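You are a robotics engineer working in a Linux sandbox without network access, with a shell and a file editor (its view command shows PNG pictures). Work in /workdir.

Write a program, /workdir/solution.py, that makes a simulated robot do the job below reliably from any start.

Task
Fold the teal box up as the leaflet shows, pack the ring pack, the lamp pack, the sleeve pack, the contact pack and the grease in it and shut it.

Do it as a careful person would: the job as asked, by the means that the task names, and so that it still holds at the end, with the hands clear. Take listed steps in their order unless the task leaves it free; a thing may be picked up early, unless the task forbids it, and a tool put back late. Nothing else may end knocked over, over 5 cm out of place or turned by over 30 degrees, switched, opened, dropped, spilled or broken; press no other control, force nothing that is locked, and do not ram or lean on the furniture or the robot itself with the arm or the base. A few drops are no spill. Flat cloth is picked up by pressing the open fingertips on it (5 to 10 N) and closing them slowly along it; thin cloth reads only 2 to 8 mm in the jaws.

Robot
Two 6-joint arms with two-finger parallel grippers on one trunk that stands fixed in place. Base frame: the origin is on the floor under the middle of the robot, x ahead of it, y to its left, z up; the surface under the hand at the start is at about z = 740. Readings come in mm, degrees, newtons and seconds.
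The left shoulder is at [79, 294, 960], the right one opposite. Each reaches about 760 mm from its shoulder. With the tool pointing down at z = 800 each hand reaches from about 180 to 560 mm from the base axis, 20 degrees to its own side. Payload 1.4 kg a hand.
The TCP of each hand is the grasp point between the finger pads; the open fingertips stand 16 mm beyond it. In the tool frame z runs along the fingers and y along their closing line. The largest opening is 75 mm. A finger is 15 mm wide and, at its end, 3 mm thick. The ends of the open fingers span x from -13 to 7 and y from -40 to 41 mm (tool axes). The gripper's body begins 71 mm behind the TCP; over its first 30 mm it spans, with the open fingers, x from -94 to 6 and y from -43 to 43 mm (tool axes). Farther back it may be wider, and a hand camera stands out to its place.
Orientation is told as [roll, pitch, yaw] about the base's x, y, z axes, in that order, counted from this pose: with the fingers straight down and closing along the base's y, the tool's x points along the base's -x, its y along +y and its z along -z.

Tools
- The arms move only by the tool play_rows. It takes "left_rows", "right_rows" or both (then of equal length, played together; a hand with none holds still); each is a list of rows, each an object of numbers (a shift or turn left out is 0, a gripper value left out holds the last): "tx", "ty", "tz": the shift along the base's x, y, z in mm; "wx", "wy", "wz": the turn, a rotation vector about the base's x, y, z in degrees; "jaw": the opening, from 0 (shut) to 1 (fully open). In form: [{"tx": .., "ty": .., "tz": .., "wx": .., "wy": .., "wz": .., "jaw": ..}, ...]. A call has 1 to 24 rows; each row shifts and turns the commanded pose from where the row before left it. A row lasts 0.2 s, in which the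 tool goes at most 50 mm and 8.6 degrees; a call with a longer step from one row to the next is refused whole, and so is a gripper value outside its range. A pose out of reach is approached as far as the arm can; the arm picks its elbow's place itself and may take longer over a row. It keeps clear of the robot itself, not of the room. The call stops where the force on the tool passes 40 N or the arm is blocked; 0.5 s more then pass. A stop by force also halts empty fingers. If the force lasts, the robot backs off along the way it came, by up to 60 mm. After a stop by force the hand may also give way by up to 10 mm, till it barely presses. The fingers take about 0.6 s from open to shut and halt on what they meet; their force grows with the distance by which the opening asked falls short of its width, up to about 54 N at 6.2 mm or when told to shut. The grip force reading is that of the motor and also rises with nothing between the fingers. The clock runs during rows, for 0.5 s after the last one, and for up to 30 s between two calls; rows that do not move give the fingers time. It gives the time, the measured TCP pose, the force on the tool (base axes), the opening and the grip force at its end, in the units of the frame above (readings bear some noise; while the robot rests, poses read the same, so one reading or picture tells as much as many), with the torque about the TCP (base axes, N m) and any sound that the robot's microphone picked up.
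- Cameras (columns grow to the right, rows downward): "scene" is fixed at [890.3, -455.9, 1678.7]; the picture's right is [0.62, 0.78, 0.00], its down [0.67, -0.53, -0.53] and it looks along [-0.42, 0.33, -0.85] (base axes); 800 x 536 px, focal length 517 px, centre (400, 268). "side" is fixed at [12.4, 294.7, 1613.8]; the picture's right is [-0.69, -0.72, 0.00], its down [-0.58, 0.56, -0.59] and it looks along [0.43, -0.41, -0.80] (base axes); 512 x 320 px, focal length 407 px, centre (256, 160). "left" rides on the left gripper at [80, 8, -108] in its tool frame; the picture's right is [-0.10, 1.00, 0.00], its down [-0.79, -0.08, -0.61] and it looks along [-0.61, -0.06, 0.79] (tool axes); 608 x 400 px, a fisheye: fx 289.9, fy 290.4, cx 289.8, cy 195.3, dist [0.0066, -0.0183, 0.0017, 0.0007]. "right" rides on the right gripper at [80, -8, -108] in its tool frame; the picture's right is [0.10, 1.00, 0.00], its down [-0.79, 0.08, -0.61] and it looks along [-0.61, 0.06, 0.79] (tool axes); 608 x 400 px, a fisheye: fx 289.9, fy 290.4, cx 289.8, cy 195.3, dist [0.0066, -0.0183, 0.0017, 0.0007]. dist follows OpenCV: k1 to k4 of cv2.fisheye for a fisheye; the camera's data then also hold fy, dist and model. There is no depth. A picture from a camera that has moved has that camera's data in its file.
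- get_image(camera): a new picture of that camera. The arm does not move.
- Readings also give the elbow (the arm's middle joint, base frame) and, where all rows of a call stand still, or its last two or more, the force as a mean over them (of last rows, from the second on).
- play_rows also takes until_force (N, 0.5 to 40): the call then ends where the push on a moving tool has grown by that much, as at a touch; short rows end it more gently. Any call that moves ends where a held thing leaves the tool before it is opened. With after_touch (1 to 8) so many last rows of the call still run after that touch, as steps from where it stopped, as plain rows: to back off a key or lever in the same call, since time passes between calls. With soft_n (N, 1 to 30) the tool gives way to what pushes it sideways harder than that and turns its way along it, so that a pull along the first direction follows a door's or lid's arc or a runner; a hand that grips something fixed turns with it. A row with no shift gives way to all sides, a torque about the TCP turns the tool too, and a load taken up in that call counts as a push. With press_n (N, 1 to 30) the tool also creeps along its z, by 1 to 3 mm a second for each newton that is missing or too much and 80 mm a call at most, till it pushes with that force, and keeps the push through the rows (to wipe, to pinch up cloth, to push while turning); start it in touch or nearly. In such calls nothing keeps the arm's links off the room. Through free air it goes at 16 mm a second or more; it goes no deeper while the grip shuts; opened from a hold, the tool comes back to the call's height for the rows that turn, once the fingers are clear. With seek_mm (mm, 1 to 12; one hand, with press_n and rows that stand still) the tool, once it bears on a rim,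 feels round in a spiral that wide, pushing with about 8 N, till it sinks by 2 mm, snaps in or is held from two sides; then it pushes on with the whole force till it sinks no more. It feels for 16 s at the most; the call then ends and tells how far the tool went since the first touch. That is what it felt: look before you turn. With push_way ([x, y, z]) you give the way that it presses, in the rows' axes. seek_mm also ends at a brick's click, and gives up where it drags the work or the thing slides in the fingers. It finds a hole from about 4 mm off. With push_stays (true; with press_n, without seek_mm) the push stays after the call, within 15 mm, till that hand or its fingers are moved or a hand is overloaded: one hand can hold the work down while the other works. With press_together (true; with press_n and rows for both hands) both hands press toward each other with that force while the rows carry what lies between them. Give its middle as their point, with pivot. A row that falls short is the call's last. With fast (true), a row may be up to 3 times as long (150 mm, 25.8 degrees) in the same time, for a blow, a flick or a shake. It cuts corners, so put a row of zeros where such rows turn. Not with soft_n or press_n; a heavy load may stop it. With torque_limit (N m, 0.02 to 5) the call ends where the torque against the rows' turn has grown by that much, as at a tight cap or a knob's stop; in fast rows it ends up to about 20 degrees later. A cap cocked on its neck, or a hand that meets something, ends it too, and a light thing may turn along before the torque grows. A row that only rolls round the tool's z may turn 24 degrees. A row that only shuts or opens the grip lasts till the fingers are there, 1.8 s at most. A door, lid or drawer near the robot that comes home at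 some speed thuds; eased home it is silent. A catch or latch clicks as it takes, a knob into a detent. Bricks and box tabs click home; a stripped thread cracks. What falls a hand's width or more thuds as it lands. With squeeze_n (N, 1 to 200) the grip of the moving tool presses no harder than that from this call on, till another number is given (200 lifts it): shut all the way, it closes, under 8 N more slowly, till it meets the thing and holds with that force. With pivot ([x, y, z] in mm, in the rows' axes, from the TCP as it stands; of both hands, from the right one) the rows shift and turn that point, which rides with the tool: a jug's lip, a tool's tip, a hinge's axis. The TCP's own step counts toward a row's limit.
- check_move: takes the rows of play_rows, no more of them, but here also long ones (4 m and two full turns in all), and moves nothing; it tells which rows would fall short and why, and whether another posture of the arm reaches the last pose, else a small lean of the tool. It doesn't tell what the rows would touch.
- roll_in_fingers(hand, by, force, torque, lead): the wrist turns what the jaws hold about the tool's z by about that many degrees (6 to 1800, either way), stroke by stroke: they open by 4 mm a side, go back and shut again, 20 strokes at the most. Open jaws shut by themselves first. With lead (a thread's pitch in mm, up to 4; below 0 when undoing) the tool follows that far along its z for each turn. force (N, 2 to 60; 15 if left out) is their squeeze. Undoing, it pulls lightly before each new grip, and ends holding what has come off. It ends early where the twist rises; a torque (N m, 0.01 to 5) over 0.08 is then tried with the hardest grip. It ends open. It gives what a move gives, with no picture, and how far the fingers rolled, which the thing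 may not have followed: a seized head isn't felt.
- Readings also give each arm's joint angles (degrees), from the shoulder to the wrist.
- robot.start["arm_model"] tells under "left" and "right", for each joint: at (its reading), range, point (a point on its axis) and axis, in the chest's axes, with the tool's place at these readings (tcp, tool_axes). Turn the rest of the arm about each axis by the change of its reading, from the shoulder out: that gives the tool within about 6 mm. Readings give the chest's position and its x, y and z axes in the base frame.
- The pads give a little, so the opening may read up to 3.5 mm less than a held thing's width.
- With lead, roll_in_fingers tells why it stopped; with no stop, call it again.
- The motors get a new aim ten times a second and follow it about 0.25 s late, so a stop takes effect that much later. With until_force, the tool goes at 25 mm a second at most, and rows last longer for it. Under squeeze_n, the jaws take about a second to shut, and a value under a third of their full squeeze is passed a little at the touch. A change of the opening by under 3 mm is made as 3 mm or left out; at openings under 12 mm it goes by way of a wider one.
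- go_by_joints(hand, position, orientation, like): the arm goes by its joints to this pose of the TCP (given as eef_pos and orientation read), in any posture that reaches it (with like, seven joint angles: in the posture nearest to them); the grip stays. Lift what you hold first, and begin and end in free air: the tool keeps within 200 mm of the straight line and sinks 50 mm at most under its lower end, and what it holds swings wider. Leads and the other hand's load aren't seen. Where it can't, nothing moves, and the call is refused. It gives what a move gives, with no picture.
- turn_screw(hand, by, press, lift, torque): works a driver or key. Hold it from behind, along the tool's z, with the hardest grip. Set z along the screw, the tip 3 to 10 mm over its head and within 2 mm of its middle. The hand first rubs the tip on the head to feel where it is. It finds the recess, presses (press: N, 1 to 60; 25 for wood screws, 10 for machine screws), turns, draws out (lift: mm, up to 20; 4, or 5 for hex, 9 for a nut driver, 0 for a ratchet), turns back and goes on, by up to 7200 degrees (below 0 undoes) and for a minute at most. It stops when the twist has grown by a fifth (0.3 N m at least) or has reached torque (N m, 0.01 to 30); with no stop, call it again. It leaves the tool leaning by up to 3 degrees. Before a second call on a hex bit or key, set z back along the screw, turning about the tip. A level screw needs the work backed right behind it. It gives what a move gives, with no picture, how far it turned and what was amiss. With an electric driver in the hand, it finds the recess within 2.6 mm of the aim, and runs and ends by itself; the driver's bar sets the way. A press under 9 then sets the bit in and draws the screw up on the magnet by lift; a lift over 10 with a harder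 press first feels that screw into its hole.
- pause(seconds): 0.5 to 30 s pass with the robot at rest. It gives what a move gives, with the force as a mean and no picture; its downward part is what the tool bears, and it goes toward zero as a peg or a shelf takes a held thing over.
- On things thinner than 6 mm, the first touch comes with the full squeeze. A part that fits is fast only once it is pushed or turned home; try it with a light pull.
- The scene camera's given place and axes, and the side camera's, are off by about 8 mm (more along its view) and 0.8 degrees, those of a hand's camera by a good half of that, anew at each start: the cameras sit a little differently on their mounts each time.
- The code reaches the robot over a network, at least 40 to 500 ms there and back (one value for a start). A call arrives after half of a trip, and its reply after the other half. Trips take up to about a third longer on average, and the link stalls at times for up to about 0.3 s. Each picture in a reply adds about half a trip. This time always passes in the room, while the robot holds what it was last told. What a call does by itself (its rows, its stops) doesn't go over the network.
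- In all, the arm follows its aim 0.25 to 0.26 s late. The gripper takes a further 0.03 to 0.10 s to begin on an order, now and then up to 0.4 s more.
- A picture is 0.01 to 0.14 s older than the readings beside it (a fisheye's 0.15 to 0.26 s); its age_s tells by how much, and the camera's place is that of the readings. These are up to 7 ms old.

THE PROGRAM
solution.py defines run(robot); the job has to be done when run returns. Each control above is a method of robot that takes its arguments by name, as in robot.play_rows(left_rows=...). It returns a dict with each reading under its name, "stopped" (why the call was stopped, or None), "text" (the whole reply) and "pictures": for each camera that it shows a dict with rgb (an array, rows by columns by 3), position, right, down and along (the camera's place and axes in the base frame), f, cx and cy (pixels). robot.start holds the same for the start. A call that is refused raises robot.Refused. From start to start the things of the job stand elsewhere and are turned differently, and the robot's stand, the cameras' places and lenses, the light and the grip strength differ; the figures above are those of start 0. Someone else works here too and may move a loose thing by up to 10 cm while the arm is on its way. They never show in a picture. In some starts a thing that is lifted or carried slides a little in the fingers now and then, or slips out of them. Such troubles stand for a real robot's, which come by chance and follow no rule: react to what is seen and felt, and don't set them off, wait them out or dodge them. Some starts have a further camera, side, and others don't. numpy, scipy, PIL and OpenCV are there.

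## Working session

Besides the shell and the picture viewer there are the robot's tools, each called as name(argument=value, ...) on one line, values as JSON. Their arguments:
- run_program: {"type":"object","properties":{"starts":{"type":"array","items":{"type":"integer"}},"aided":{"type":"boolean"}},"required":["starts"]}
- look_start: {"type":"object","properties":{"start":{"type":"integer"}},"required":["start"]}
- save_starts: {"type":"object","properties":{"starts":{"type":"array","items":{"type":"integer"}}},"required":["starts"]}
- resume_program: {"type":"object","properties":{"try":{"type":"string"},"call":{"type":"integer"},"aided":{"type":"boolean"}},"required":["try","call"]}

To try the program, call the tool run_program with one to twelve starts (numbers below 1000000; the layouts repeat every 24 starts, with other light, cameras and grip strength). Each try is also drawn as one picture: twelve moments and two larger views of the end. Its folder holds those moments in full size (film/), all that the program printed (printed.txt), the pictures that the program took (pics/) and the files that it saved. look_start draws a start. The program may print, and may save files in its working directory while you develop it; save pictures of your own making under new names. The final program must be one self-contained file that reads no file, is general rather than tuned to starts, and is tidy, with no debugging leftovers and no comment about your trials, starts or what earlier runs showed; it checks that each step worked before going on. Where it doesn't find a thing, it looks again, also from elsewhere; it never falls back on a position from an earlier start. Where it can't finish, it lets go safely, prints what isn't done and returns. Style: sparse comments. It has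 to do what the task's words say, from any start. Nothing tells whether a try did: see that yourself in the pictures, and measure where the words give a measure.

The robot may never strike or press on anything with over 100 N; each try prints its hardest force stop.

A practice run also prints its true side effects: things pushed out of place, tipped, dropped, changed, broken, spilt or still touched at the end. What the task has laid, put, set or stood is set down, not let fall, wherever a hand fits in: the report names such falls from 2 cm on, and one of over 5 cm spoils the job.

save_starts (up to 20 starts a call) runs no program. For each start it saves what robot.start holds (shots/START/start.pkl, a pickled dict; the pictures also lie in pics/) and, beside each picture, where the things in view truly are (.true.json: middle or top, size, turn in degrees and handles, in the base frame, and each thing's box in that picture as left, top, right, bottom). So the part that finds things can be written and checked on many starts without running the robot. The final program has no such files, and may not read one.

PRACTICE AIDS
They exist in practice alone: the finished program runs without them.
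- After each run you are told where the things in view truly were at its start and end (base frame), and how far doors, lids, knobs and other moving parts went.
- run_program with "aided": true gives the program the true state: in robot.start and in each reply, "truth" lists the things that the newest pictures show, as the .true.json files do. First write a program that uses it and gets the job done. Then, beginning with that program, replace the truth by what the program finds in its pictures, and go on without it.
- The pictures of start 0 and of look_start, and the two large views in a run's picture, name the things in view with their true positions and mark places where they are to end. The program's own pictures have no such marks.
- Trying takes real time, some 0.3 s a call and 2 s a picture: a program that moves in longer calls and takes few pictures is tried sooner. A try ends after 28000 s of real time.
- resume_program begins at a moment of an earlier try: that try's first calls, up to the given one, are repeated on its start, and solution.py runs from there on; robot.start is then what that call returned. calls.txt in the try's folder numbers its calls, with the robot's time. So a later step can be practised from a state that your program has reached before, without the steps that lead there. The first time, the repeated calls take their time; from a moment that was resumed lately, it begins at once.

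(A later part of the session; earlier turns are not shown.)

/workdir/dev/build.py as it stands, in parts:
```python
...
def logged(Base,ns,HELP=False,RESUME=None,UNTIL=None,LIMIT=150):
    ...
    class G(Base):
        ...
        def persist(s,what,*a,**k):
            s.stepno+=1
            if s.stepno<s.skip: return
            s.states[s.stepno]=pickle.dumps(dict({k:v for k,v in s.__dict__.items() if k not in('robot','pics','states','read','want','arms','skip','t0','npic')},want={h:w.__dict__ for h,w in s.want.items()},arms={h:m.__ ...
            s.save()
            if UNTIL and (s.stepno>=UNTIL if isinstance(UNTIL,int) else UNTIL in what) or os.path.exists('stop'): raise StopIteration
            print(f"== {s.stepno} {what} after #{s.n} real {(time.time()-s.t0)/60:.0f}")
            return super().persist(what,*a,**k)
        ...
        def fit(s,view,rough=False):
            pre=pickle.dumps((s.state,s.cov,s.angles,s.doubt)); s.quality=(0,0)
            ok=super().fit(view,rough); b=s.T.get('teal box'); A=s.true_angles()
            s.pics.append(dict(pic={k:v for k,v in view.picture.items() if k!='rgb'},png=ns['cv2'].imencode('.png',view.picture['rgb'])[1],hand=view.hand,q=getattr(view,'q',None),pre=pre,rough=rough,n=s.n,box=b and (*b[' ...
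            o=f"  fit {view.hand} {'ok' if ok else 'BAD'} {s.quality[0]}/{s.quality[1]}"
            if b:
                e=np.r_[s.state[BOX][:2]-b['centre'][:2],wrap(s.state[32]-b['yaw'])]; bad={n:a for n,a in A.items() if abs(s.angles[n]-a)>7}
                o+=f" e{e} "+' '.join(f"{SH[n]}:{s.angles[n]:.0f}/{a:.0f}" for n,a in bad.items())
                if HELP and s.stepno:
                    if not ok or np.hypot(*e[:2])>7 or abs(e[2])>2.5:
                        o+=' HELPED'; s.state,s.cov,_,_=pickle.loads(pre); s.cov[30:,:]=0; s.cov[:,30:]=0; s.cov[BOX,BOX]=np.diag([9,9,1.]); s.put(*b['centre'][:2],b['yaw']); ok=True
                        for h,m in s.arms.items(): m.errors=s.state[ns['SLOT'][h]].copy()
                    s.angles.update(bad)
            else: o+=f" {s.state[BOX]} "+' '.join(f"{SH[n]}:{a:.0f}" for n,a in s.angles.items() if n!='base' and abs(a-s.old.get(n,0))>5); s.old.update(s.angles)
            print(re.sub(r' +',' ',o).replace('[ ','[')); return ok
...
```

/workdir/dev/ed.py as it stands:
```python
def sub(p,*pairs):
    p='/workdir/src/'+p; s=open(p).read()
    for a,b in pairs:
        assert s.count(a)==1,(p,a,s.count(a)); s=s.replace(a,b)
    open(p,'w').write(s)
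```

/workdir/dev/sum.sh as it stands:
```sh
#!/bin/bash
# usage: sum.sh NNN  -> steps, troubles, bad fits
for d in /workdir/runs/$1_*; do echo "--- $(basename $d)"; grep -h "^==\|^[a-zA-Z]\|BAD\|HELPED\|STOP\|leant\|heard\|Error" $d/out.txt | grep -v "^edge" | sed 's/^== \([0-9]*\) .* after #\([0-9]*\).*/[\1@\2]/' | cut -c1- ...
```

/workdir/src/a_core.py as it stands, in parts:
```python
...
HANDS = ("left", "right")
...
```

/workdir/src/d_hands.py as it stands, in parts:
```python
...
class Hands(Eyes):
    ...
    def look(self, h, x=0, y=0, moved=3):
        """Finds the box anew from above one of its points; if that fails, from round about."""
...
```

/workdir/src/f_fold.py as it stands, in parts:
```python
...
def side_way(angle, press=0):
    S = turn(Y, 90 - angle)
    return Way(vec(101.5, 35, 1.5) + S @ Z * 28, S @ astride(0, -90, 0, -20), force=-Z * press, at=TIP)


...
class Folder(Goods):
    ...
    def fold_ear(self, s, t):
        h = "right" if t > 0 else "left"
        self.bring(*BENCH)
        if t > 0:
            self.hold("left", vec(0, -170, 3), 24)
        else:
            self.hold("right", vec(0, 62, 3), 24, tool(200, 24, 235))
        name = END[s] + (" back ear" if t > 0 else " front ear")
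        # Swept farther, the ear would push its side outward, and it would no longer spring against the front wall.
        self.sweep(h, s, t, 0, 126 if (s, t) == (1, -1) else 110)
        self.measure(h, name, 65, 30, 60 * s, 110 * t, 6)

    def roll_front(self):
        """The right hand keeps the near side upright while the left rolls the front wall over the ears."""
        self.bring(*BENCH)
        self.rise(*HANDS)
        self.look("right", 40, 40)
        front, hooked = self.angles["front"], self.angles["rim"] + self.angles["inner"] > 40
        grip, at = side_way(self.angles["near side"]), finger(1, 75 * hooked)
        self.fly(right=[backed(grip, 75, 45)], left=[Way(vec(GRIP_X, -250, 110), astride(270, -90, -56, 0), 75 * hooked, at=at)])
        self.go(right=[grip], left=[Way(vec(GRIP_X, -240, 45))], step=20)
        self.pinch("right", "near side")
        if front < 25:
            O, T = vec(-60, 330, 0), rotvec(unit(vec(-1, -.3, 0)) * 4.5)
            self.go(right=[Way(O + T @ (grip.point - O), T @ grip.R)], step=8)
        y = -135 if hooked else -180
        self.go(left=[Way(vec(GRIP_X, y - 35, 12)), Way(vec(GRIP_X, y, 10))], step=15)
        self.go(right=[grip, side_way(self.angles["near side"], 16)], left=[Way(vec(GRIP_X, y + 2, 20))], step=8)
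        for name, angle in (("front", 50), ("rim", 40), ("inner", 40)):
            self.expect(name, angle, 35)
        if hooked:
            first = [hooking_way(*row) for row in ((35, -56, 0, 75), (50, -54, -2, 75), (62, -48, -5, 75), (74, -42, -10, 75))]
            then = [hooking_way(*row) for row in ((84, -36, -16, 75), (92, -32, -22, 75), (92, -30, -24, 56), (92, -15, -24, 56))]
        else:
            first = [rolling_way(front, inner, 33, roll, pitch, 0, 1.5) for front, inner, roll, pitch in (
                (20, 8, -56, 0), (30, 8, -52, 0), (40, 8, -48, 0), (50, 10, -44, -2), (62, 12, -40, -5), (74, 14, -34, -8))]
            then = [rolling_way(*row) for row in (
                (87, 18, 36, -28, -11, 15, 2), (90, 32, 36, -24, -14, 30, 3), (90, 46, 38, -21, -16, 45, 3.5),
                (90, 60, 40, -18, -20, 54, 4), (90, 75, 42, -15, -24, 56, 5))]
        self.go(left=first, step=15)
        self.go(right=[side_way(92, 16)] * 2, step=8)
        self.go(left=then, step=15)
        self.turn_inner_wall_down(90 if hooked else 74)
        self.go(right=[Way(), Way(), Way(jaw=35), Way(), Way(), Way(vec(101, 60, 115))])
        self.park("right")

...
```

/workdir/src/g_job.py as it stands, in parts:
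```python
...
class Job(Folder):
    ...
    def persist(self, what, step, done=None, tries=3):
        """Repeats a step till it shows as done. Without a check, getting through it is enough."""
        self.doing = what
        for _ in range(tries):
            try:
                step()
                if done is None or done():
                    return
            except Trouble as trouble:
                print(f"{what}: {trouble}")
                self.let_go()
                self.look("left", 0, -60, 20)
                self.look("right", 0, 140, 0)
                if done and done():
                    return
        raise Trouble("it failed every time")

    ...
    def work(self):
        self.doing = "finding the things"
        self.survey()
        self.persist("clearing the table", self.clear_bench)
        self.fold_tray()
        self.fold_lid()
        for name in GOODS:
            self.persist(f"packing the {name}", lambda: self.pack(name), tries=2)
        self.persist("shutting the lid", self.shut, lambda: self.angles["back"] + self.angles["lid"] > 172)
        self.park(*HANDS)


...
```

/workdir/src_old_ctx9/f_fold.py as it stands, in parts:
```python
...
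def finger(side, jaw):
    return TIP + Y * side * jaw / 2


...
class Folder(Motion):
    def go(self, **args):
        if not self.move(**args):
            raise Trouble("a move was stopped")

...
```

```bash
cd /workdir/dev; cat > /tmp/e1.py <<'E'
from ed import sub
sub('f_fold.py',("""126 if (s, t) == (1, -1) else 110)""","""136 if (s, t) == (1, -1) else 112)"""),
("""        grip, at = side_way(self.angles["near side"]), finger(1, 75 * hooked)""","""        grip, at = side_way(80), finger(1, 75 * hooked)"""),
("""        self.go(right=[grip, side_way(self.angles["near side"], 16)], left""","""        # Leaning out, the side holds its ear high enough for the front wall to push it in.
        self.go(right=[grip, side_way(72, 16)], left"""))
sub('g_job.py',("""                self.look("left", 0, -60, 20)
                self.look("right", 0, 140, 0)
""","""                for h, moved in zip(HANDS if self.clicks else HANDS[::-1], (20, 0)):
                    self.look(h, 0, 140 if h == "right" else -60, moved)
"""),("""self.persist("clearing the table", self.clear_bench)""","""self.persist("clearing the table", self.clear_bench, tries=5)"""))
E
PYTHONPATH=. python3 /tmp/e1.py; sed -i 's/np.hypot(\*e\[:2\])>7 or abs(e\[2\])>2.5/np.hypot(*e[:2])>12 or abs(e[2])>3/' build.py; cd ..; python3 dev/build.py HELP=True LIMIT=100
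```

```text
(no output)
```

run_program(starts=[2,10,12,14,15,32], aided=true)

```text
start 2: the program ran to its end; ended at 732 s after 384 calls; force stops 0; side effects: none; picture: runs/075_start2/film.png
truly, at the start (base frame, mm): teal box middle [539.0, -172.0, 741.0], turned 171.0 degrees; ring pack middle [562.0, 236.0, 750.0], turned 49.0 degrees; teal box inside top [539.0, -174.0, 743.0], turned 171.0 degrees; lamp pack middle [428.0, 112.0, 751.0], turned -44.0 degrees; sleeve pack middle [427.0, 240.0, 750.0], turned -106.0 degrees; contact pack middle [286.0, 232.0, 749.0], turned 74.0 degrees; grease middle [324.0, 144.0, 750.0], turned -110.0 degrees; green patch plug middle [405.0, 369.0, 745.0], turned -78.0 degrees; green patch lead middle [287.0, 403.0, 743.0]; teal box right side middle [413.0, -151.0, 741.0], turned to 0.0 degrees (shut 90.0, open 0.0); teal box right front ear middle [431.0, -40.0, 741.0], turned to -0.0 degrees (shut 90.0, open 0.0); teal box right back ear middle [395.0, -263.0, 741.0], turned to 0.0 degrees (shut 90.0, open 0.0); green patch plug middle [382.0, 480.0, 745.0], turned -78.0 degrees; blue patch plug middle [374.0, 526.0, 746.0], turned -78.0 degrees; teal box front wall middle [557.0, -60.0, 741.0], turned to -0.0 degrees (shut 90.0, open 0.0); teal box wall top middle [562.0, -31.0, 741.0], turned to -0.0 degrees (shut 90.0, open 0.0)
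truly, at the end (base frame, mm): teal box middle [415.0, -29.0, 741.0], turned -148.0 degrees; ring pack middle [481.0, -41.0, 753.0], turned -56.0 degrees; lamp pack middle [404.0, -7.0, 754.0], turned -56.0 degrees; sleeve pack middle [451.0, 26.0, 753.0], turned 123.0 degrees; contact pack middle [355.0, -36.0, 752.0], turned -58.0 degrees; green patch plug middle [405.0, 369.0, 745.0], turned -78.0 degrees; green patch lead middle [287.0, 403.0, 743.0]; teal box right back ear middle [398.0, -137.0, 768.0], turned to 91.3 degrees (shut 90.0, open 0.0); teal box right lid wing middle [334.0, -84.0, 771.0], turned to 88.1 degrees (shut 90.0, open 0.0); green patch plug middle [382.0, 480.0, 745.0], turned -78.0 degrees; teal box right side middle [329.0, -83.0, 768.0], turned to 89.7 degrees (shut 90.0, open 0.0); teal box back wall middle [462.0, -103.0, 768.0], turned to 87.9 degrees (shut 90.0, open 0.0); teal box left front ear middle [432.0, 80.0, 768.0], turned to 89.6 degrees (shut 90.0, open 0.0); teal box wall top middle [371.0, 42.0, 795.0], turned to 74.1 degrees (shut 90.0, open 0.0); blue patch plug middle [374.0, 526.0, 746.0], turned -78.0 degrees; teal box front wall middle [369.0, 45.0, 768.0], turned to 89.7 degrees (shut 90.0, open 0.0)
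truly, parts that move: teal box right side turns from 90 (shut) to 0 (open) degrees: 0 at the start, 0 to 149 on the way, 89.7 at the end; teal box right front ear turns from 90 (shut) to 0 (open) degrees: -0 at the start, -30.5 to 137.8 on the way, 89.6 at the end; teal box right back ear turns from 90 (shut) to 0 (open) degrees: 0 at the start, -29.5 to 172 on the way, 91.3 at the end; teal box front wall turns from 90 (shut) to 0 (open) degrees: -0 at the start, -0.5 to 90.5 on the way, 89.7 at the end; teal box wall top turns from 90 (shut) to 0 (open) degrees: -0 at the start, -0.5 to 80.3 on the way, 74.1 at the end; teal box right lid wing turns from 90 (shut) to 0 (open) degrees: 0 at the start, 0 to 172 on the way, 88.1 at the end; teal box back wall turns from 90 (shut) to 0 (open) degrees: -0 at the start, -2.5 to 88.7 on the way, 87.9 at the end; teal box lid turns from 90 (shut) to 0 (open) degrees: 0 at the start, -3.8 to 93.7 on the way, 93.7 at the end

start 10: the program ran to its end; ended at 725 s after 392 calls; force stops 0; side effects: none; picture: runs/075_start10/film.png
truly, at the start (base frame, mm): teal box middle [486.0, -191.0, 741.0], turned -171.0 degrees; ring pack middle [522.0, 178.0, 750.0], turned -64.0 degrees; teal box inside top [487.0, -193.0, 743.0], turned -171.0 degrees; lamp pack middle [417.0, 151.0, 751.0], turned 20.0 degrees; sleeve pack middle [271.0, -4.0, 750.0], turned 23.0 degrees; contact pack middle [343.0, 77.0, 749.0], turned -116.0 degrees; grease middle [240.0, 95.0, 750.0], turned -71.0 degrees; green patch plug middle [369.0, 333.0, 745.0], turned -78.0 degrees; teal box right front ear middle [343.0, -99.0, 741.0], turned to -0.0 degrees (shut 90.0, open 0.0); teal box right side middle [360.0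, -210.0, 741.0], turned to 0.0 degrees (shut 90.0, open 0.0); green patch lead middle [252.0, 367.0, 743.0]; teal box front wall middle [469.0, -79.0, 741.0], turned to -0.0 degrees (shut 90.0, open 0.0); teal box wall top middle [465.0, -49.0, 741.0], turned to -0.0 degrees (shut 90.0, open 0.0); teal box right back ear middle [376.0, -321.0, 741.0], turned to 0.0 degrees (shut 90.0, open 0.0); teal box inner wall middle [461.0, -20.0, 741.0], turned to -0.0 degrees (shut 90.0, open 0.0); green patch plug middle [346.0, 445.0, 745.0], turned -78.0 degrees
truly, at the end (base frame, mm): teal box middle [406.0, -35.0, 741.0], turned -151.0 degrees; ring pack middle [468.0, -49.0, 753.0], turned -61.0 degrees; teal box inside top [407.0, -36.0, 743.0], turned -151.0 degrees; sleeve pack middle [439.0, 17.0, 753.0], turned 119.0 degrees; contact pack middle [340.0, -33.0, 752.0], turned 120.0 degrees; grease middle [386.0, -92.0, 754.0], turned -31.0 degrees; green patch plug middle [369.0, 333.0, 745.0], turned -78.0 degrees; green patch lead middle [252.0, 367.0, 743.0]; teal box right back ear middle [382.0, -142.0, 768.0], turned to 91.1 degrees (shut 90.0, open 0.0); green patch plug middle [346.0, 445.0, 745.0], turned -78.0 degrees; teal box right lid wing middle [322.0, -85.0, 772.0], turned to 88.1 degrees (shut 90.0, open 0.0); blue patch plug middle [339.0, 490.0, 746.0], turned -78.0 degrees; teal box right side middle [317.0, -84.0, 768.0], turned to 89.6 degrees (shut 90.0, open 0.0); teal box back wall middle [448.0, -111.0, 768.0], turned to 87.9 degrees (shut 90.0, open 0.0); teal box wall top middle [365.0, 38.0, 796.0], turned to 73.6 degrees (shut 90.0, open 0.0); teal box left front ear middle [428.0, 73.0, 768.0], turned to 89.6 degrees (shut 90.0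, open 0.0)
truly, parts that move: teal box right front ear turns from 90 (shut) to 0 (open) degrees: -0 at the start, -30.1 to 141.5 on the way, 89.6 at the end; teal box right side turns from 90 (shut) to 0 (open) degrees: 0 at the start, 0 to 148.9 on the way, 89.6 at the end; teal box front wall turns from 90 (shut) to 0 (open) degrees: -0 at the start, -0.6 to 90.6 on the way, 89.7 at the end; teal box wall top turns from 90 (shut) to 0 (open) degrees: -0 at the start, -0.2 to 79.6 on the way, 73.6 at the end; teal box right back ear turns from 90 (shut) to 0 (open) degrees: 0 at the start, -29.3 to 172 on the way, 91.1 at the end; teal box inner wall turns from 90 (shut) to 0 (open) degrees: -0 at the start, -0 to 110.3 on the way, 105.3 at the end; teal box right lid wing turns from 90 (shut) to 0 (open) degrees: 0 at the start, 0 to 172 on the way, 88.1 at the end; teal box back wall turns from 90 (shut) to 0 (open) degrees: -0 at the start, -3.3 to 90.6 on the way, 87.9 at the end

start 12: the program ran to its end; ended at 762 s after 420 calls; force stops 0; side effects: none; picture: runs/075_start12/film.png
truly, at the start (base frame, mm): teal box middle [509.0, -169.0, 741.0], turned -177.0 degrees; ring pack middle [564.0, 109.0, 750.0], turned -139.0 degrees; teal box inside top [509.0, -170.0, 743.0], turned -177.0 degrees; lamp pack middle [689.0, 244.0, 751.0], turned 37.0 degrees; sleeve pack middle [465.0, 229.0, 750.0], turned 2.0 degrees; contact pack middle [306.0, 65.0, 749.0], turned 174.0 degrees; grease middle [407.0, 95.0, 750.0], turned -74.0 degrees; teal box right front ear middle [376.0, -62.0, 741.0], turned to -0.0 degrees (shut 90.0, open 0.0); teal box right side middle [381.0, -174.0, 741.0], turned to 0.0 degrees (shut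 90.0, open 0.0); green patch lead middle [287.0, 403.0, 743.0]; blue patch lead middle [255.0, 559.0, 743.0]; teal box front wall middle [504.0, -56.0, 741.0], turned to -0.0 degrees (shut 90.0, open 0.0); blue patch plug middle [374.0, 526.0, 746.0], turned -78.0 degrees; green patch plug middle [382.0, 480.0, 745.0], turned -78.0 degrees; teal box wall top middle [503.0, -26.0, 741.0], turned to -0.0 degrees (shut 90.0, open 0.0); teal box inner wall middle [502.0, 4.0, 741.0], turned to -0.0 degrees (shut 90.0, open 0.0)
truly, at the end (base frame, mm): teal box middle [415.0, -30.0, 741.0], turned -148.0 degrees; ring pack middle [481.0, -41.0, 753.0], turned 131.0 degrees; teal box inside top [416.0, -32.0, 743.0], turned -148.0 degrees; lamp pack middle [404.0, -13.0, 754.0], turned -55.0 degrees; contact pack middle [352.0, -38.0, 752.0], turned 126.0 degrees; green patch plug middle [405.0, 369.0, 745.0], turned -78.0 degrees; green patch lead middle [287.0, 403.0, 743.0]; teal box right back ear middle [398.0, -139.0, 768.0], turned to 90.6 degrees (shut 90.0, open 0.0); teal box right lid wing middle [335.0, -86.0, 773.0], turned to 88.1 degrees (shut 90.0, open 0.0); green patch plug middle [382.0, 480.0, 745.0], turned -78.0 degrees; teal box right side middle [329.0, -85.0, 768.0], turned to 89.7 degrees (shut 90.0, open 0.0); teal box back wall middle [462.0, -105.0, 768.0], turned to 87.8 degrees (shut 90.0, open 0.0); teal box left front ear middle [432.0, 79.0, 768.0], turned to 89.6 degrees (shut 90.0, open 0.0); teal box wall top middle [371.0, 40.0, 795.0], turned to 78.1 degrees (shut 90.0, open 0.0); blue patch plug middle [374.0, 526.0, 746.0], turned -78.0 degrees; teal box front wall middle [369.0, 43.0, 768.0], turned to 89.6 degrees (shut 90.0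, open 0.0)
truly, parts that move: teal box right front ear turns from 90 (shut) to 0 (open) degrees: -0 at the start, -27.2 to 142.1 on the way, 89.6 at the end; teal box right side turns from 90 (shut) to 0 (open) degrees: 0 at the start, 0 to 147.5 on the way, 89.7 at the end; teal box front wall turns from 90 (shut) to 0 (open) degrees: -0 at the start, -0.2 to 90.5 on the way, 89.6 at the end; teal box wall top turns from 90 (shut) to 0 (open) degrees: -0 at the start, -0.2 to 95.1 on the way, 78.1 at the end; teal box inner wall turns from 90 (shut) to 0 (open) degrees: -0 at the start, -0 to 109.7 on the way, 101 at the end; teal box right back ear turns from 90 (shut) to 0 (open) degrees: 0 at the start, -26.1 to 172 on the way, 90.6 at the end; teal box right lid wing turns from 90 (shut) to 0 (open) degrees: 0 at the start, 0 to 172 on the way, 88.1 at the end; teal box back wall turns from 90 (shut) to 0 (open) degrees: -0 at the start, -3.9 to 89.7 on the way, 87.8 at the end

start 14: the program ran to its end; ended at 755 s after 408 calls; force stops 0; side effects: none; picture: runs/075_start14/film.png
truly, at the start (base frame, mm): teal box middle [517.0, -199.0, 741.0], turned 176.0 degrees; ring pack middle [683.0, 53.0, 750.0], turned 177.0 degrees; teal box inside top [517.0, -200.0, 743.0], turned 176.0 degrees; lamp pack middle [401.0, -9.0, 753.0], turned 179.0 degrees; sleeve pack middle [557.0, 163.0, 750.0], turned 120.0 degrees; contact pack middle [461.0, 76.0, 749.0], turned 48.0 degrees; grease middle [344.0, 97.0, 750.0], turned 171.0 degrees; blue patch plug middle [387.0, 531.0, 746.0], turned -78.0 degrees; teal box right side middle [389.0, -190.0, 741.0], turned to 0.0 degrees (shut 90.0, open 0.0); purple patch plug middle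 [376.0, 576.0, 746.0], turned -78.0 degrees; blue patch lead middle [290.0, 453.0, 743.0]; teal box right back ear middle [382.0, -302.0, 741.0], turned to 0.0 degrees (shut 90.0, open 0.0); blue patch plug middle [410.0, 420.0, 746.0], turned -78.0 degrees; teal box right front ear middle [397.0, -77.0, 741.0], turned to 0.0 degrees (shut 90.0, open 0.0); green patch plug middle [417.0, 374.0, 745.0], turned -78.0 degrees; teal box back wall middle [509.0, -312.0, 741.0], turned to -0.0 degrees (shut 90.0, open 0.0)
truly, at the end (base frame, mm): teal box middle [412.0, -37.0, 741.0], turned -148.0 degrees; ring pack middle [472.0, -54.0, 753.0], turned 124.0 degrees; teal box inside top [413.0, -39.0, 743.0], turned -148.0 degrees; lamp pack middle [399.0, -15.0, 754.0], turned 121.0 degrees; sleeve pack middle [444.0, 12.0, 753.0], turned 123.0 degrees; contact pack middle [346.0, -44.0, 752.0], turned -57.0 degrees; grease middle [390.0, -98.0, 754.0], turned -48.0 degrees; green patch lead middle [323.0, 297.0, 743.0]; green patch plug middle [440.0, 263.0, 745.0], turned -78.0 degrees; green patch plug middle [417.0, 374.0, 745.0], turned -78.0 degrees; teal box right back ear middle [393.0, -145.0, 768.0], turned to 91.6 degrees (shut 90.0, open 0.0); blue patch plug middle [410.0, 420.0, 746.0], turned -78.0 degrees; blue patch lead middle [290.0, 453.0, 743.0]; teal box right lid wing middle [331.0, -91.0, 772.0], turned to 91.4 degrees (shut 90.0, open 0.0); teal box right side middle [325.0, -90.0, 768.0], turned to 89.7 degrees (shut 90.0, open 0.0); teal box back wall middle [457.0, -112.0, 768.0], turned to 87.9 degrees (shut 90.0, open 0.0)
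truly, parts that move: teal box right side turns from 90 (shut) to 0 (open) degrees: 0 at the start, 0 to 147.7 on the way, 89.7 at the end; teal box right back ear turns from 90 (shut) to 0 (open) degrees: 0 at the start, -26.5 to 172 on the way, 91.6 at the end; teal box right front ear turns from 90 (shut) to 0 (open) degrees: 0 at the start, -27.5 to 141.7 on the way, 89.6 at the end; teal box back wall turns from 90 (shut) to 0 (open) degrees: -0 at the start, -3.3 to 87.9 on the way, 87.9 at the end; teal box right lid wing turns from 90 (shut) to 0 (open) degrees: 0 at the start, 0 to 172 on the way, 91.4 at the end; teal box lid turns from 90 (shut) to 0 (open) degrees: 0 at the start, -2.1 to 93.5 on the way, 93.5 at the end; teal box inner wall turns from 90 (shut) to 0 (open) degrees: 0 at the start, -0.1 to 110.4 on the way, 105.3 at the end; teal box left back ear turns from 90 (shut) to 0 (open) degrees: 0 at the start, -2.9 to 172 on the way, 84.3 at the end

start 15: the program ran to its end; ended at 845 s after 430 calls; force stops 0; side effects: none; picture: runs/075_start15/film.png
truly, at the start (base frame, mm): teal box middle [499.0, -259.0, 741.0], turned -180.0 degrees; ring pack middle [597.0, -6.0, 750.0], turned 24.0 degrees; teal box inside top [499.0, -261.0, 743.0], turned -180.0 degrees; lamp pack middle [647.0, 90.0, 751.0], turned 167.0 degrees; sleeve pack middle [483.0, 88.0, 750.0], turned 42.0 degrees; contact pack middle [269.0, 0.0, 749.0], turned 45.0 degrees; grease middle [314.0, 134.0, 750.0], turned 101.0 degrees; teal box right front ear middle [370.0, -147.0, 741.0], turned to -0.0 degrees (shut 90.0, open 0.0); teal box right side middle [371.0, -260.0, 741.0], turned to 0.0 degrees (shut 90.0, open 0.0); green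 patch plug middle [405.0, 227.0, 745.0], turned -78.0 degrees; teal box front wall middle [498.0, -146.0, 741.0], turned to -0.0 degrees (shut 90.0, open 0.0); green patch lead middle [287.0, 261.0, 743.0]; teal box wall top middle [498.0, -116.0, 741.0], turned to -0.0 degrees (shut 90.0, open 0.0); teal box inner wall middle [498.0, -86.0, 741.0], turned to -0.0 degrees (shut 90.0, open 0.0); teal box right back ear middle [372.0, -373.0, 741.0], turned to 0.0 degrees (shut 90.0, open 0.0); green patch plug middle [382.0, 339.0, 745.0], turned -78.0 degrees
truly, at the end (base frame, mm): teal box middle [407.0, -31.0, 741.0], turned -151.0 degrees; ring pack middle [470.0, -42.0, 753.0], turned -60.0 degrees; teal box inside top [407.0, -33.0, 743.0], turned -151.0 degrees; lamp pack middle [392.0, -2.0, 754.0], turned 120.0 degrees; contact pack middle [347.0, -38.0, 752.0], turned 119.0 degrees; grease middle [388.0, -88.0, 754.0], turned -116.0 degrees; green patch plug middle [382.0, 339.0, 745.0], turned -78.0 degrees; green patch lead middle [287.0, 261.0, 743.0]; blue patch plug middle [374.0, 384.0, 746.0], turned -78.0 degrees; green patch plug middle [405.0, 227.0, 745.0], turned -78.0 degrees; teal box right back ear middle [384.0, -139.0, 768.0], turned to 90.9 degrees (shut 90.0, open 0.0); blue patch lead middle [255.0, 418.0, 743.0]; teal box right lid wing middle [323.0, -83.0, 771.0], turned to 88.1 degrees (shut 90.0, open 0.0); teal box right side middle [318.0, -81.0, 768.0], turned to 89.7 degrees (shut 90.0, open 0.0); blue patch plug middle [351.0, 496.0, 746.0], turned -78.0 degrees; teal box back wall middle [449.0, -108.0, 768.0], turned to 87.9 degrees (shut 90.0, open 0.0)
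truly, parts that move: teal box right front ear turns from 90 (shut) to 0 (open) degrees: -0 at the start, -26.4 to 137.8 on the way, 89.6 at the end; teal box right side turns from 90 (shut) to 0 (open) degrees: 0 at the start, 0 to 147.3 on the way, 89.7 at the end; teal box front wall turns from 90 (shut) to 0 (open) degrees: -0 at the start, -0.2 to 90.5 on the way, 89.6 at the end; teal box wall top turns from 90 (shut) to 0 (open) degrees: -0 at the start, -0.1 to 97.4 on the way, 78.6 at the end; teal box inner wall turns from 90 (shut) to 0 (open) degrees: -0 at the start, -0 to 109.7 on the way, 100.5 at the end; teal box right back ear turns from 90 (shut) to 0 (open) degrees: 0 at the start, -25.1 to 172 on the way, 90.9 at the end; teal box right lid wing turns from 90 (shut) to 0 (open) degrees: 0 at the start, 0 to 172 on the way, 88.1 at the end; teal box back wall turns from 90 (shut) to 0 (open) degrees: -0 at the start, -3.3 to 88.5 on the way, 87.9 at the end

start 32: the program ran to its end; ended at 698 s after 365 calls; force stops 0; side effects: none; picture: runs/075_start32/film.png
truly, at the start (base frame, mm): teal box middle [505.0, 21.0, 741.0], turned 161.0 degrees; ring pack middle [612.0, 309.0, 750.0], turned -54.0 degrees; teal box inside top [505.0, 19.0, 743.0], turned 161.0 degrees; lamp pack middle [536.0, 373.0, 751.0], turned -38.0 degrees; sleeve pack middle [393.0, 244.0, 750.0], turned -137.0 degrees; contact pack middle [462.0, 310.0, 749.0], turned 155.0 degrees; grease middle [301.0, 219.0, 750.0], turned -89.0 degrees; teal box right back ear middle [347.0, -43.0, 741.0], turned to 0.0 degrees (shut 90.0, open 0.0); teal box right side middle [384.0, 63.0, 741.0], turned to 0.0 degrees (shut 90.0, open 0.0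); teal box right lid wing middle [320.0, -152.0, 741.0], turned to 0.0 degrees (shut 90.0, open 0.0); teal box back wall middle [468.0, -86.0, 741.0], turned to -0.0 degrees (shut 90.0, open 0.0); teal box right front ear middle [422.0, 169.0, 741.0], turned to -0.0 degrees (shut 90.0, open 0.0); teal box lid middle [432.0, -188.0, 741.0], turned to 0.0 degrees (shut 90.0, open 0.0); green patch lead middle [287.0, 473.0, 743.0]; green patch plug middle [405.0, 439.0, 745.0], turned -78.0 degrees; teal box front wall middle [543.0, 128.0, 741.0], turned to -0.0 degrees (shut 90.0, open 0.0)
truly, at the end (base frame, mm): teal box middle [401.0, -31.0, 741.0], turned -152.0 degrees; ring pack middle [460.0, -48.0, 753.0], turned -61.0 degrees; teal box inside top [402.0, -33.0, 743.0], turned -152.0 degrees; lamp pack middle [390.0, -8.0, 754.0], turned -62.0 degrees; sleeve pack middle [440.0, 23.0, 753.0], turned 119.0 degrees; contact pack middle [339.0, -33.0, 752.0], turned 118.0 degrees; grease middle [381.0, -87.0, 754.0], turned 130.0 degrees; teal box right back ear middle [376.0, -138.0, 768.0], turned to 91.4 degrees (shut 90.0, open 0.0); green patch plug middle [405.0, 439.0, 745.0], turned -78.0 degrees; green patch lead middle [287.0, 473.0, 743.0]; teal box right lid wing middle [317.0, -80.0, 770.0], turned to 88.1 degrees (shut 90.0, open 0.0); teal box right side middle [311.0, -79.0, 768.0], turned to 89.6 degrees (shut 90.0, open 0.0); teal box back wall middle [442.0, -108.0, 768.0], turned to 89.0 degrees (shut 90.0, open 0.0); teal box wall top middle [363.0, 42.0, 795.0], turned to 79.1 degrees (shut 90.0, open 0.0); teal box left front ear middle [427.0, 76.0, 768.0], turned to 89.6 degrees (shut 90.0, open 0.0); teal box front wall middle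 [361.0, 45.0, 768.0], turned to 89.6 degrees (shut 90.0, open 0.0)
truly, parts that move: teal box right back ear turns from 90 (shut) to 0 (open) degrees: 0 at the start, -25.2 to 172 on the way, 91.4 at the end; teal box right side turns from 90 (shut) to 0 (open) degrees: 0 at the start, -0.2 to 147.2 on the way, 89.6 at the end; teal box right lid wing turns from 90 (shut) to 0 (open) degrees: 0 at the start, 0 to 172 on the way, 88.1 at the end; teal box back wall turns from 90 (shut) to 0 (open) degrees: -0 at the start, -2.7 to 90.5 on the way, 89 at the end; teal box right front ear turns from 90 (shut) to 0 (open) degrees: -0 at the start, -25.5 to 140.8 on the way, 89.6 at the end; teal box lid turns from 90 (shut) to 0 (open) degrees: 0 at the start, -2.1 to 93.4 on the way, 93.3 at the end; teal box front wall turns from 90 (shut) to 0 (open) degrees: -0 at the start, -1.8 to 90.5 on the way, 89.6 at the end; teal box lid flap turns from 90 (shut) to 0 (open) degrees: 0 at the start, 0 to 133.1 on the way, 86.7 at the end
```

```bash
cd /workdir; mkdir -p keep; rm -rf keep/src075; cp -r src keep/src075; dev/sum.sh 075 110; for d in runs/075_*; do python3 - $d <<'E'
import sys,re
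last={}
for l in open(sys.argv[1]+'/out.txt'):
    if '|' in l:
        for k,v in re.findall(r'(\w+)=(\S+)',l.split('|')[1]): last[k]=v
print(' '.join(f'{k}={v}' for k,v in last.items() if k[0].isupper()))
E
done
```

```text
--- 075_start10
[1@13] [2@46] [3@76] [4@107] [5@124] [6@137] [7@142] [8@147] [9@154] [10@159] #187 lock_front t=362 ['heard: click, click'] l[-71 -86 64] e[0 -3 -11] F[2 0 21] o9/10 | 402,-87,205 T=80 I=1 [11@191] [12@209] [13@222] [14@235] [15@246] [16@273] [17@292] [18@307] [19@322] [20@337] [21@352] [22@367] DONE real 52.54178650379181 
--- 075_start12
[1@13] [2@35] [3@65] [4@97] [5@116] [6@129] [7@134] [8@139] [9@146] [10@151] rolling the front wall over: a pose was out of reach #193 lock_front t=358 ['heard: click, click'] l[-68 -86 68] e[2 -3 -8] F[-4 2 14] o10/10 | 419,-81,207 t1 z742 [11@197] [12@215] [13@228] [14@241] [15@252] [16@279] [17@298] [18@313] [19@328] [20@343] [21@358] [22@395] DONE real 54.01475423971812 
--- 075_start14
[1@13] [2@46] [3@75] [4@106] [5@124] [6@136] [7@141] [8@146] [9@153] [10@158] #186 lock_front t=356 ['heard: click, click'] l[-67 -85 62] e[4 -1 -14] F[1 2 27] o9/11 | T=80 [11@190] [12@208] [13@221] [14@234] [15@245] [16@271] [17@290] [18@323] [19@338] [20@353] [21@368] [22@383] DONE real 51.33199069102605 
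--- 075_start15
[1@13] [2@57] [3@100] [4@132] [5@150] [6@162] [7@167] [8@172] [9@179] [10@184] rolling the front wall over: a pose was out of reach #227 lock_front t=450 ['heard: click, click'] l[-66 -87 67] e[5 -4 -8] F[-2 0 14] o9/11 | 399,-87,207 t1 z742  [11@231] [12@249] [13@262] [14@275] [15@286] [16@311] [17@330] [18@345] [19@360] [20@375] [21@390] [22@405] DONE real 59.51663704315821 
--- 075_start2
[1@13] [2@35] [3@66] [4@98] [5@116] [6@129] [7@134] [8@139] [9@146] [10@151] #179 lock_front t=348 ['heard: click, click'] l[-69 -84 63] e[2 -1 -12] F[1 1 22] o9/9 | 404,-86,206 t1 z743 T [11@183] [12@201] [13@214] [14@227] [15@238] [16@265] [17@284] [18@299] [19@314] [20@329] [21@344] [22@359] DONE real 53.41356677611669 
--- 075_start32
[1@13] [2@13] [3@50] [4@81] [5@99] [6@112] [7@117] [8@122] [9@129] [10@134] #160 lock_front t=319 ['heard: click, click'] l[-70 -84 66] e[1 -1 -10] F[0 1 15] o9/10 | 405,-85,204 B=-1 T=8 [11@164] [12@182] [13@195] [14@208] [15@219] [16@246] [17@265] [18@280] [19@295] [20@310] [21@325] [22@340] DONE real 48.63503681818644 
RFe=90 RBe=91 B=88 Lid=93 R=90 LBe=93 I=105 F=90 T=74 LFe=90 L=89 Rw=88 Flap=86 Lw=98
RFe=90 RBe=91 B=88 Lid=93 R=90 LBe=90 I=101 F=90 T=78 LFe=90 L=89 Rw=88 Flap=87 Lw=98
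RFe=90 RBe=92 B=88 Lid=94 R=90 LBe=84 I=105 F=90 T=74 LFe=90 L=89 Rw=91 Flap=86 Lw=98
RFe=90 RBe=91 B=88 Lid=94 R=90 LBe=94 I=100 F=90 T=79 LFe=90 L=89 Rw=88 Flap=86 Lw=98
RFe=90 RBe=91 B=88 Lid=94 R=90 LBe=85 I=105 F=90 T=74 LFe=90 L=90 Rw=88 Flap=86 Lw=99
RFe=90 RBe=91 B=89 Lid=93 R=90 LBe=84 I=100 F=90 T=79 LFe=90 L=89 Rw=88 Flap=87 Lw=98
```

View /workdir/runs/075_start2/film.png

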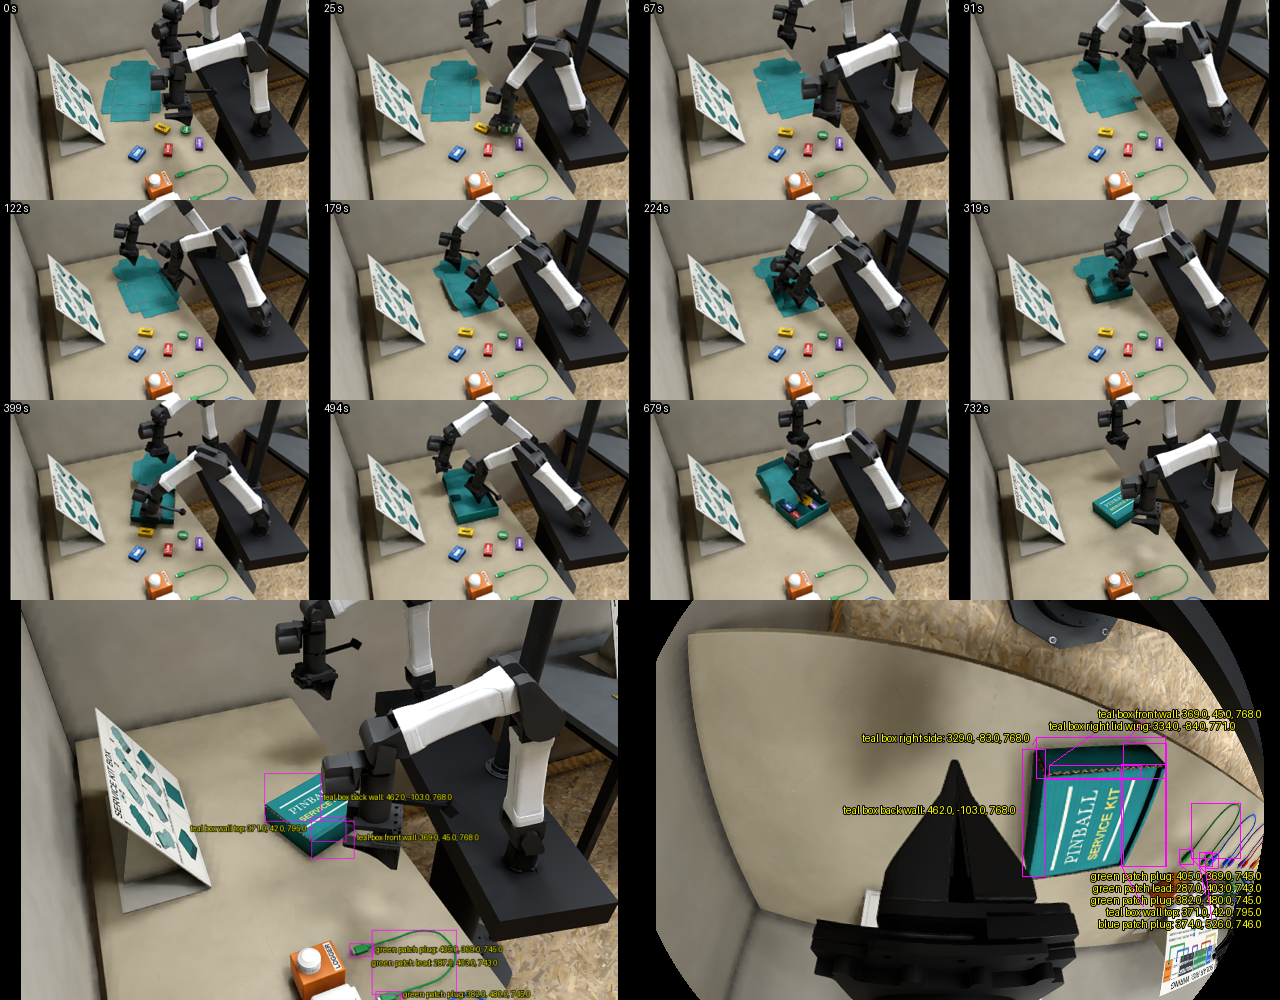

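```bash
cd /workdir; for s in 2 12; do sed -n '/== 10/,/== 11/p' runs/075_start$s/out.txt | grep -v "let_go\|park\|restate" | sed -n '9,$p' | cut -c1-210; done; for s in 2 10 14 32; do grep -o "^#[0-9]* [a-z_]*\| T=[0-9]*" runs/075_start$s/out.txt | tr '\n' ' ' | grep -o "#[0-9]* [a-z_]*  T=[0-9]*" | sed 's/#[0-9]* //; s/turn_inner_wall_down/tw/' | tr '\n' ' '; echo; done
```

```text
#159 roll_front t=299 l[31 -181 13] e[1 -1 3] F[3 -3 4] o0/38 | 
#160 roll_front t=302 l[31 -182 15] e[1 -4 -5] F[0 -1 -1] o0/38 r[110 36 28] e[0 1 0] F[0 -2 18] o2/48 | 439,-199,189 t2 z745 R=74 F=9 T=5 I=4
#161 roll_front t=305 l[31 -110 90] e[1 -5 -2] F[5 -7 -2] o0/38 | 439,-199,189 R=72 RFe=83 F=72 T=6 I=6 LFe=82
#162 roll_front t=308 r[99 35 29] e[-1 0 0] F[2 1 16] o2/48 | 439,-200,189 R=92 RFe=89 F=73 I=5
#163 roll_front t=310 l[32 -47 71] e[2 -7 3] F[-2 -2 7] o54/0 | RFe=90 F=90 T=61 I=14 LFe=110 L=79
#164 turn_inner_wall_down t=311 l[32 -47 63] e[2 -8 15] F[1 -4 10] o57/0 | T=65 I=20 LFe=113 L=83
#165 turn_inner_wall_down t=314 l[30 -47 75] e[0 -4 0] F[0 1 0] o53/0 | T=58 I=15 LFe=95 L=85
#166 turn_inner_wall_down t=316 l[30 -50 40] e[0 -11 -2] F[-1 1 6] o54/0 | T=70 I=55 LFe=93 L=87
#167 turn_inner_wall_down t=319 l[29 -68 64] e[-1 0 2] F[3 -4 1] o27/2 | F=84 T=58 I=39 LFe=89 L=83
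#168 turn_inner_wall_down t=325 l[32 -71 53] e[2 -4 -2] F[-1 2 10] o27/2 | F=85 T=62 I=53 L=86
#169 turn_inner_wall_down t=326 l[32 -71 53] e[2 -4 -2] F[-1 2 9] o27/3 | T=64
#170 turn_inner_wall_down t=328 l[30 -73 20] e[0 5 12] F[-3 6 3] o34/1 | F=88 T=78 I=70 L=88
#171 turn_inner_wall_down t=330 l[30 -72 7] e[0 6 12] F[-1 1 4] o34/1 | I=74
#172 turn_inner_wall_down t=332 l[29 -84 7] e[-1 -1 -1] F[0 1 0] o9/46 | 440,-199,189 F=90 T=70 I=110 LFe=90
#173 roll_front t=334 r[100 59 112] e[-1 -1 -3] F[-2 -1 -3] o35/0 | 440,-199,189 t1 z743 R=91 T=71 B=-2 I=109
#175 slide t=339 l[68 -193 9] e[2 0 1] F[1 1 0] o9/43 | 402,-84,205 t2 z744 
#176 lock_front t=340 l[32 -83 9] e[2 0 1] F[0 0 1] o9/12 | 402,-84,205 t2 z745 
#177 lock_front t=342 l[40 -81 26] e[-2 3 3] F[3 -4 2] o9/9 | 406,-87,206 t6 z753 
#178 lock_front t=345 l[-69 -84 66] e[1 0 -9] F[0 1 12] o9/9 | 404,-86,206 t1 z744 T=72 B=0 I=108
#179 lock_front t=348 ['heard: click, click'] l[-69 -84 63] e[2 -1 -12] F[1 1 22] o9/9 | 404,-86,206 t1 z743 T=80 I=100 L=89
#180 lock_front t=353 l[-69 -85 63] e[2 -1 -12] F[0 1 21] o9/10 | 404,-85,206 t1 z743 
#181 lock_front t=358 l[32 -82 107] e[2 1 -3] F[-3 7 -2] o75/0 | 403,-83,205 T=79
#182 look t=361 l[24 -127 175] e[1 0 0] F[-1 1 0] o75/0 | 
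 fit left ok 183/0 e[-2.2 -5.3 -0. ] 
== 11 bending the near wing after #183 real 25
#159 roll_front t=291 l[33 -182 11] e[3 -2 1] F[2 -1 -1] o0/42 | 
#160 roll_front t=294 l[33 -182 13] e[3 -4 -7] F[-1 -1 -2] o0/41 r[116 35 27] e[6 0 -1] F[-4 -3 10] o2/54 | 439,-205,189 t2 z744 R=74 F=9 T=5 I=4
#161 roll_front t=298 l[33 -110 88] e[3 -6 -4] F[5 -7 -1] o0/41 | 439,-205,189 RFe=83 R=72 F=72 T=7 I=6 LFe=82
#162 roll_front t=300 r[102 35 30] e[2 0 1] F[2 0 15] o2/54 | RFe=89 R=92 T=6
#163 roll_front t=302 l[36 -49 69] e[6 -9 0] F[3 -9 6] o56/0 | RFe=90 F=90 T=61 I=14 LFe=111 L=79
#164 turn_inner_wall_down t=303 l[35 -48 61] e[5 -9 14] F[2 -4 9] o56/0 | T=65 I=20 LFe=114 L=83
#165 turn_inner_wall_down t=306 l[33 -49 72] e[3 -6 -2] F[0 0 2] o53/0 | T=60 I=14 LFe=98
#166 turn_inner_wall_down t=308 l[36 -55 35] e[6 -14 -6] F[1 -2 5] o54/0 | T=72 I=59 LFe=92 L=87
#167 turn_inner_wall_down t=311 l[32 -68 58] e[2 0 -5] F[-1 3 0] o26/3 | F=84 T=64 I=47 LFe=89 L=86
#168 turn_inner_wall_down t=316 l[36 -73 42] e[6 -6 -13] F[-2 2 9] o29/1 | F=87 T=80 I=59 L=89
#169 turn_inner_wall_down t=318 l[36 -73 42] e[6 -6 -13] F[-2 1 8] o29/2 | 
#170 turn_inner_wall_down t=320 l[36 -73 5] e[6 5 -3] F[4 -9 2] o34/1 | F=89 T=95 I=57 LFe=90 L=90
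#171 turn_inner_wall_down t=321 l[35 -84 6] e[5 -1 -2] F[-3 6 3] o9/54 | 440,-204,189 F=90 T=70 I=110 L=89
#172 roll_front t=323 ['right hand out of reach, approached as far as the arm can: row 6 (row 6: the arm would meet the other arm; sho'] r[101 45 67] e[0 -15 -48] F[0 0 -2] o35/0 | 439,-204,189 t2 z745 R=91 T=7
rolling the front wall over: a pose was out of reach
#181 look t=339 r[69 122 177] e[0 1 2] F[0 0 0] o75/0 | Lid=4
 fit right ok 267/1 e[-2.2 -2.4 -0.4] T:42/74
#183 look t=343 l[58 -153 177] e[3 -1 2] F[1 -2 -1] o75/0 | 
 fit left ok 248/21 e[-3.5 -2.2 -0.2] RFe:81/90 I:49/105
#185 look t=344 l[56 -153 177] e[1 0 2] F[-1 1 0] o75/0 | 
 fit left ok 237/20 e[-4.1 -2.2 -0. ] 
#187 take_wall t=346 l[80 -83 100] e[-1 0 3] F[-2 3 1] o44/0 | 
#188 take_wall t=348 l[45 -84 30] e[0 0 4] F[-3 10 -1] o44/0 | 
#189 take_wall t=350 l[46 -84 30] e[1 -1 4] F[1 -1 0] o8/54 | 440,-207,189 I=106 B=-1 L=88
#190 slide t=352 l[76 -189 31] e[-1 5 5] F[0 4 2] o8/54 | 410,-89,205 t1 z742 T=73 I=107
#191 lock_front t=353 l[45 -78 31] e[0 5 5] F[0 2 2] o9/9 | 410,-89,205 
#192 lock_front t=355 l[42 -81 30] e[0 3 7] F[2 -4 1] o9/10 | 422,-82,206 t1 z743 T=76 I=105 L=89
#193 lock_front t=358 ['heard: click, click'] l[-68 -86 68] e[2 -3 -8] F[-4 2 14] o10/10 | 419,-81,207 t1 z742 T=80 I=100
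#194 lock_front t=364 l[-68 -86 67] e[3 -3 -8] F[-4 1 14] o10/11 | 
#195 lock_front t=368 l[34 -83 106] e[4 0 -4] F[2 -4 -3] o74/0 | 419,-80,207 I=99
#196 look t=371 l[23 -128 173] e[0 -1 -2] F[-1 2 0] o74/0 | 
 fit left ok 175/0 e[-3.8 -2. -0.8] 
== 11 bending the near wing after #197 real 24
bring  T=1 bring  T=0 roll_front  T=5 roll_front  T=6 roll_front  T=61 tw  T=65 tw  T=58 tw  T=70 tw  T=58 tw  T=62 tw  T=64 tw  T=78 tw  T=70 roll_front  T=71 lock_front  T=72 lock_front  T=80 lock_front  T=79 slide  T=78 bend  T=77 bend  T=76 leave_wall  T=75 leave_wall  T=74 
bring  T=1 bring  T=0 look  T=1 hold  T=0 roll_front  T=5 roll_front  T=7 roll_front  T=6 roll_front  T=62 tw  T=65 tw  T=60 tw  T=67 tw  T=58 tw  T=65 tw  T=66 tw  T=78 tw  T=70 roll_front  T=72 lock_front  T=71 lock_front  T=72 lock_front  T=80 lock_front  T=78 slide  T=77 bend  T=76 bend  T=77 bend  T=76 leave_wall  T=75 raise_back  T=74 raise_back  T=75 raise_back  T=74 
bring  T=1 bring  T=0 roll_front  T=4 roll_front  T=7 roll_front  T=6 roll_front  T=64 tw  T=67 tw  T=61 tw  T=68 tw  T=59 tw  T=69 tw  T=70 tw  T=77 tw  T=70 roll_front  T=71 lock_front  T=70 lock_front  T=79 lock_front  T=80 lock_front  T=79 take_wall  T=78 bend  T=77 bend  T=76 leave_wall  T=75 slip_under_lid  T=74 raise_back  T=75 raise_back  T=74 
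bring  T=1 bring  T=0 look  T=1 hold  T=0 roll_front  T=5 roll_front  T=7 roll_front  T=6 roll_front  T=61 tw  T=98 tw  T=89 tw  T=98 tw  T=75 tw  T=80 tw  T=97 tw  T=70 roll_front  T=73 slide  T=74 lock_front  T=75 lock_front  T=80 bend  T=79 slide  T=80 bend  T=79 bend  T=80 bend  T=79 
```

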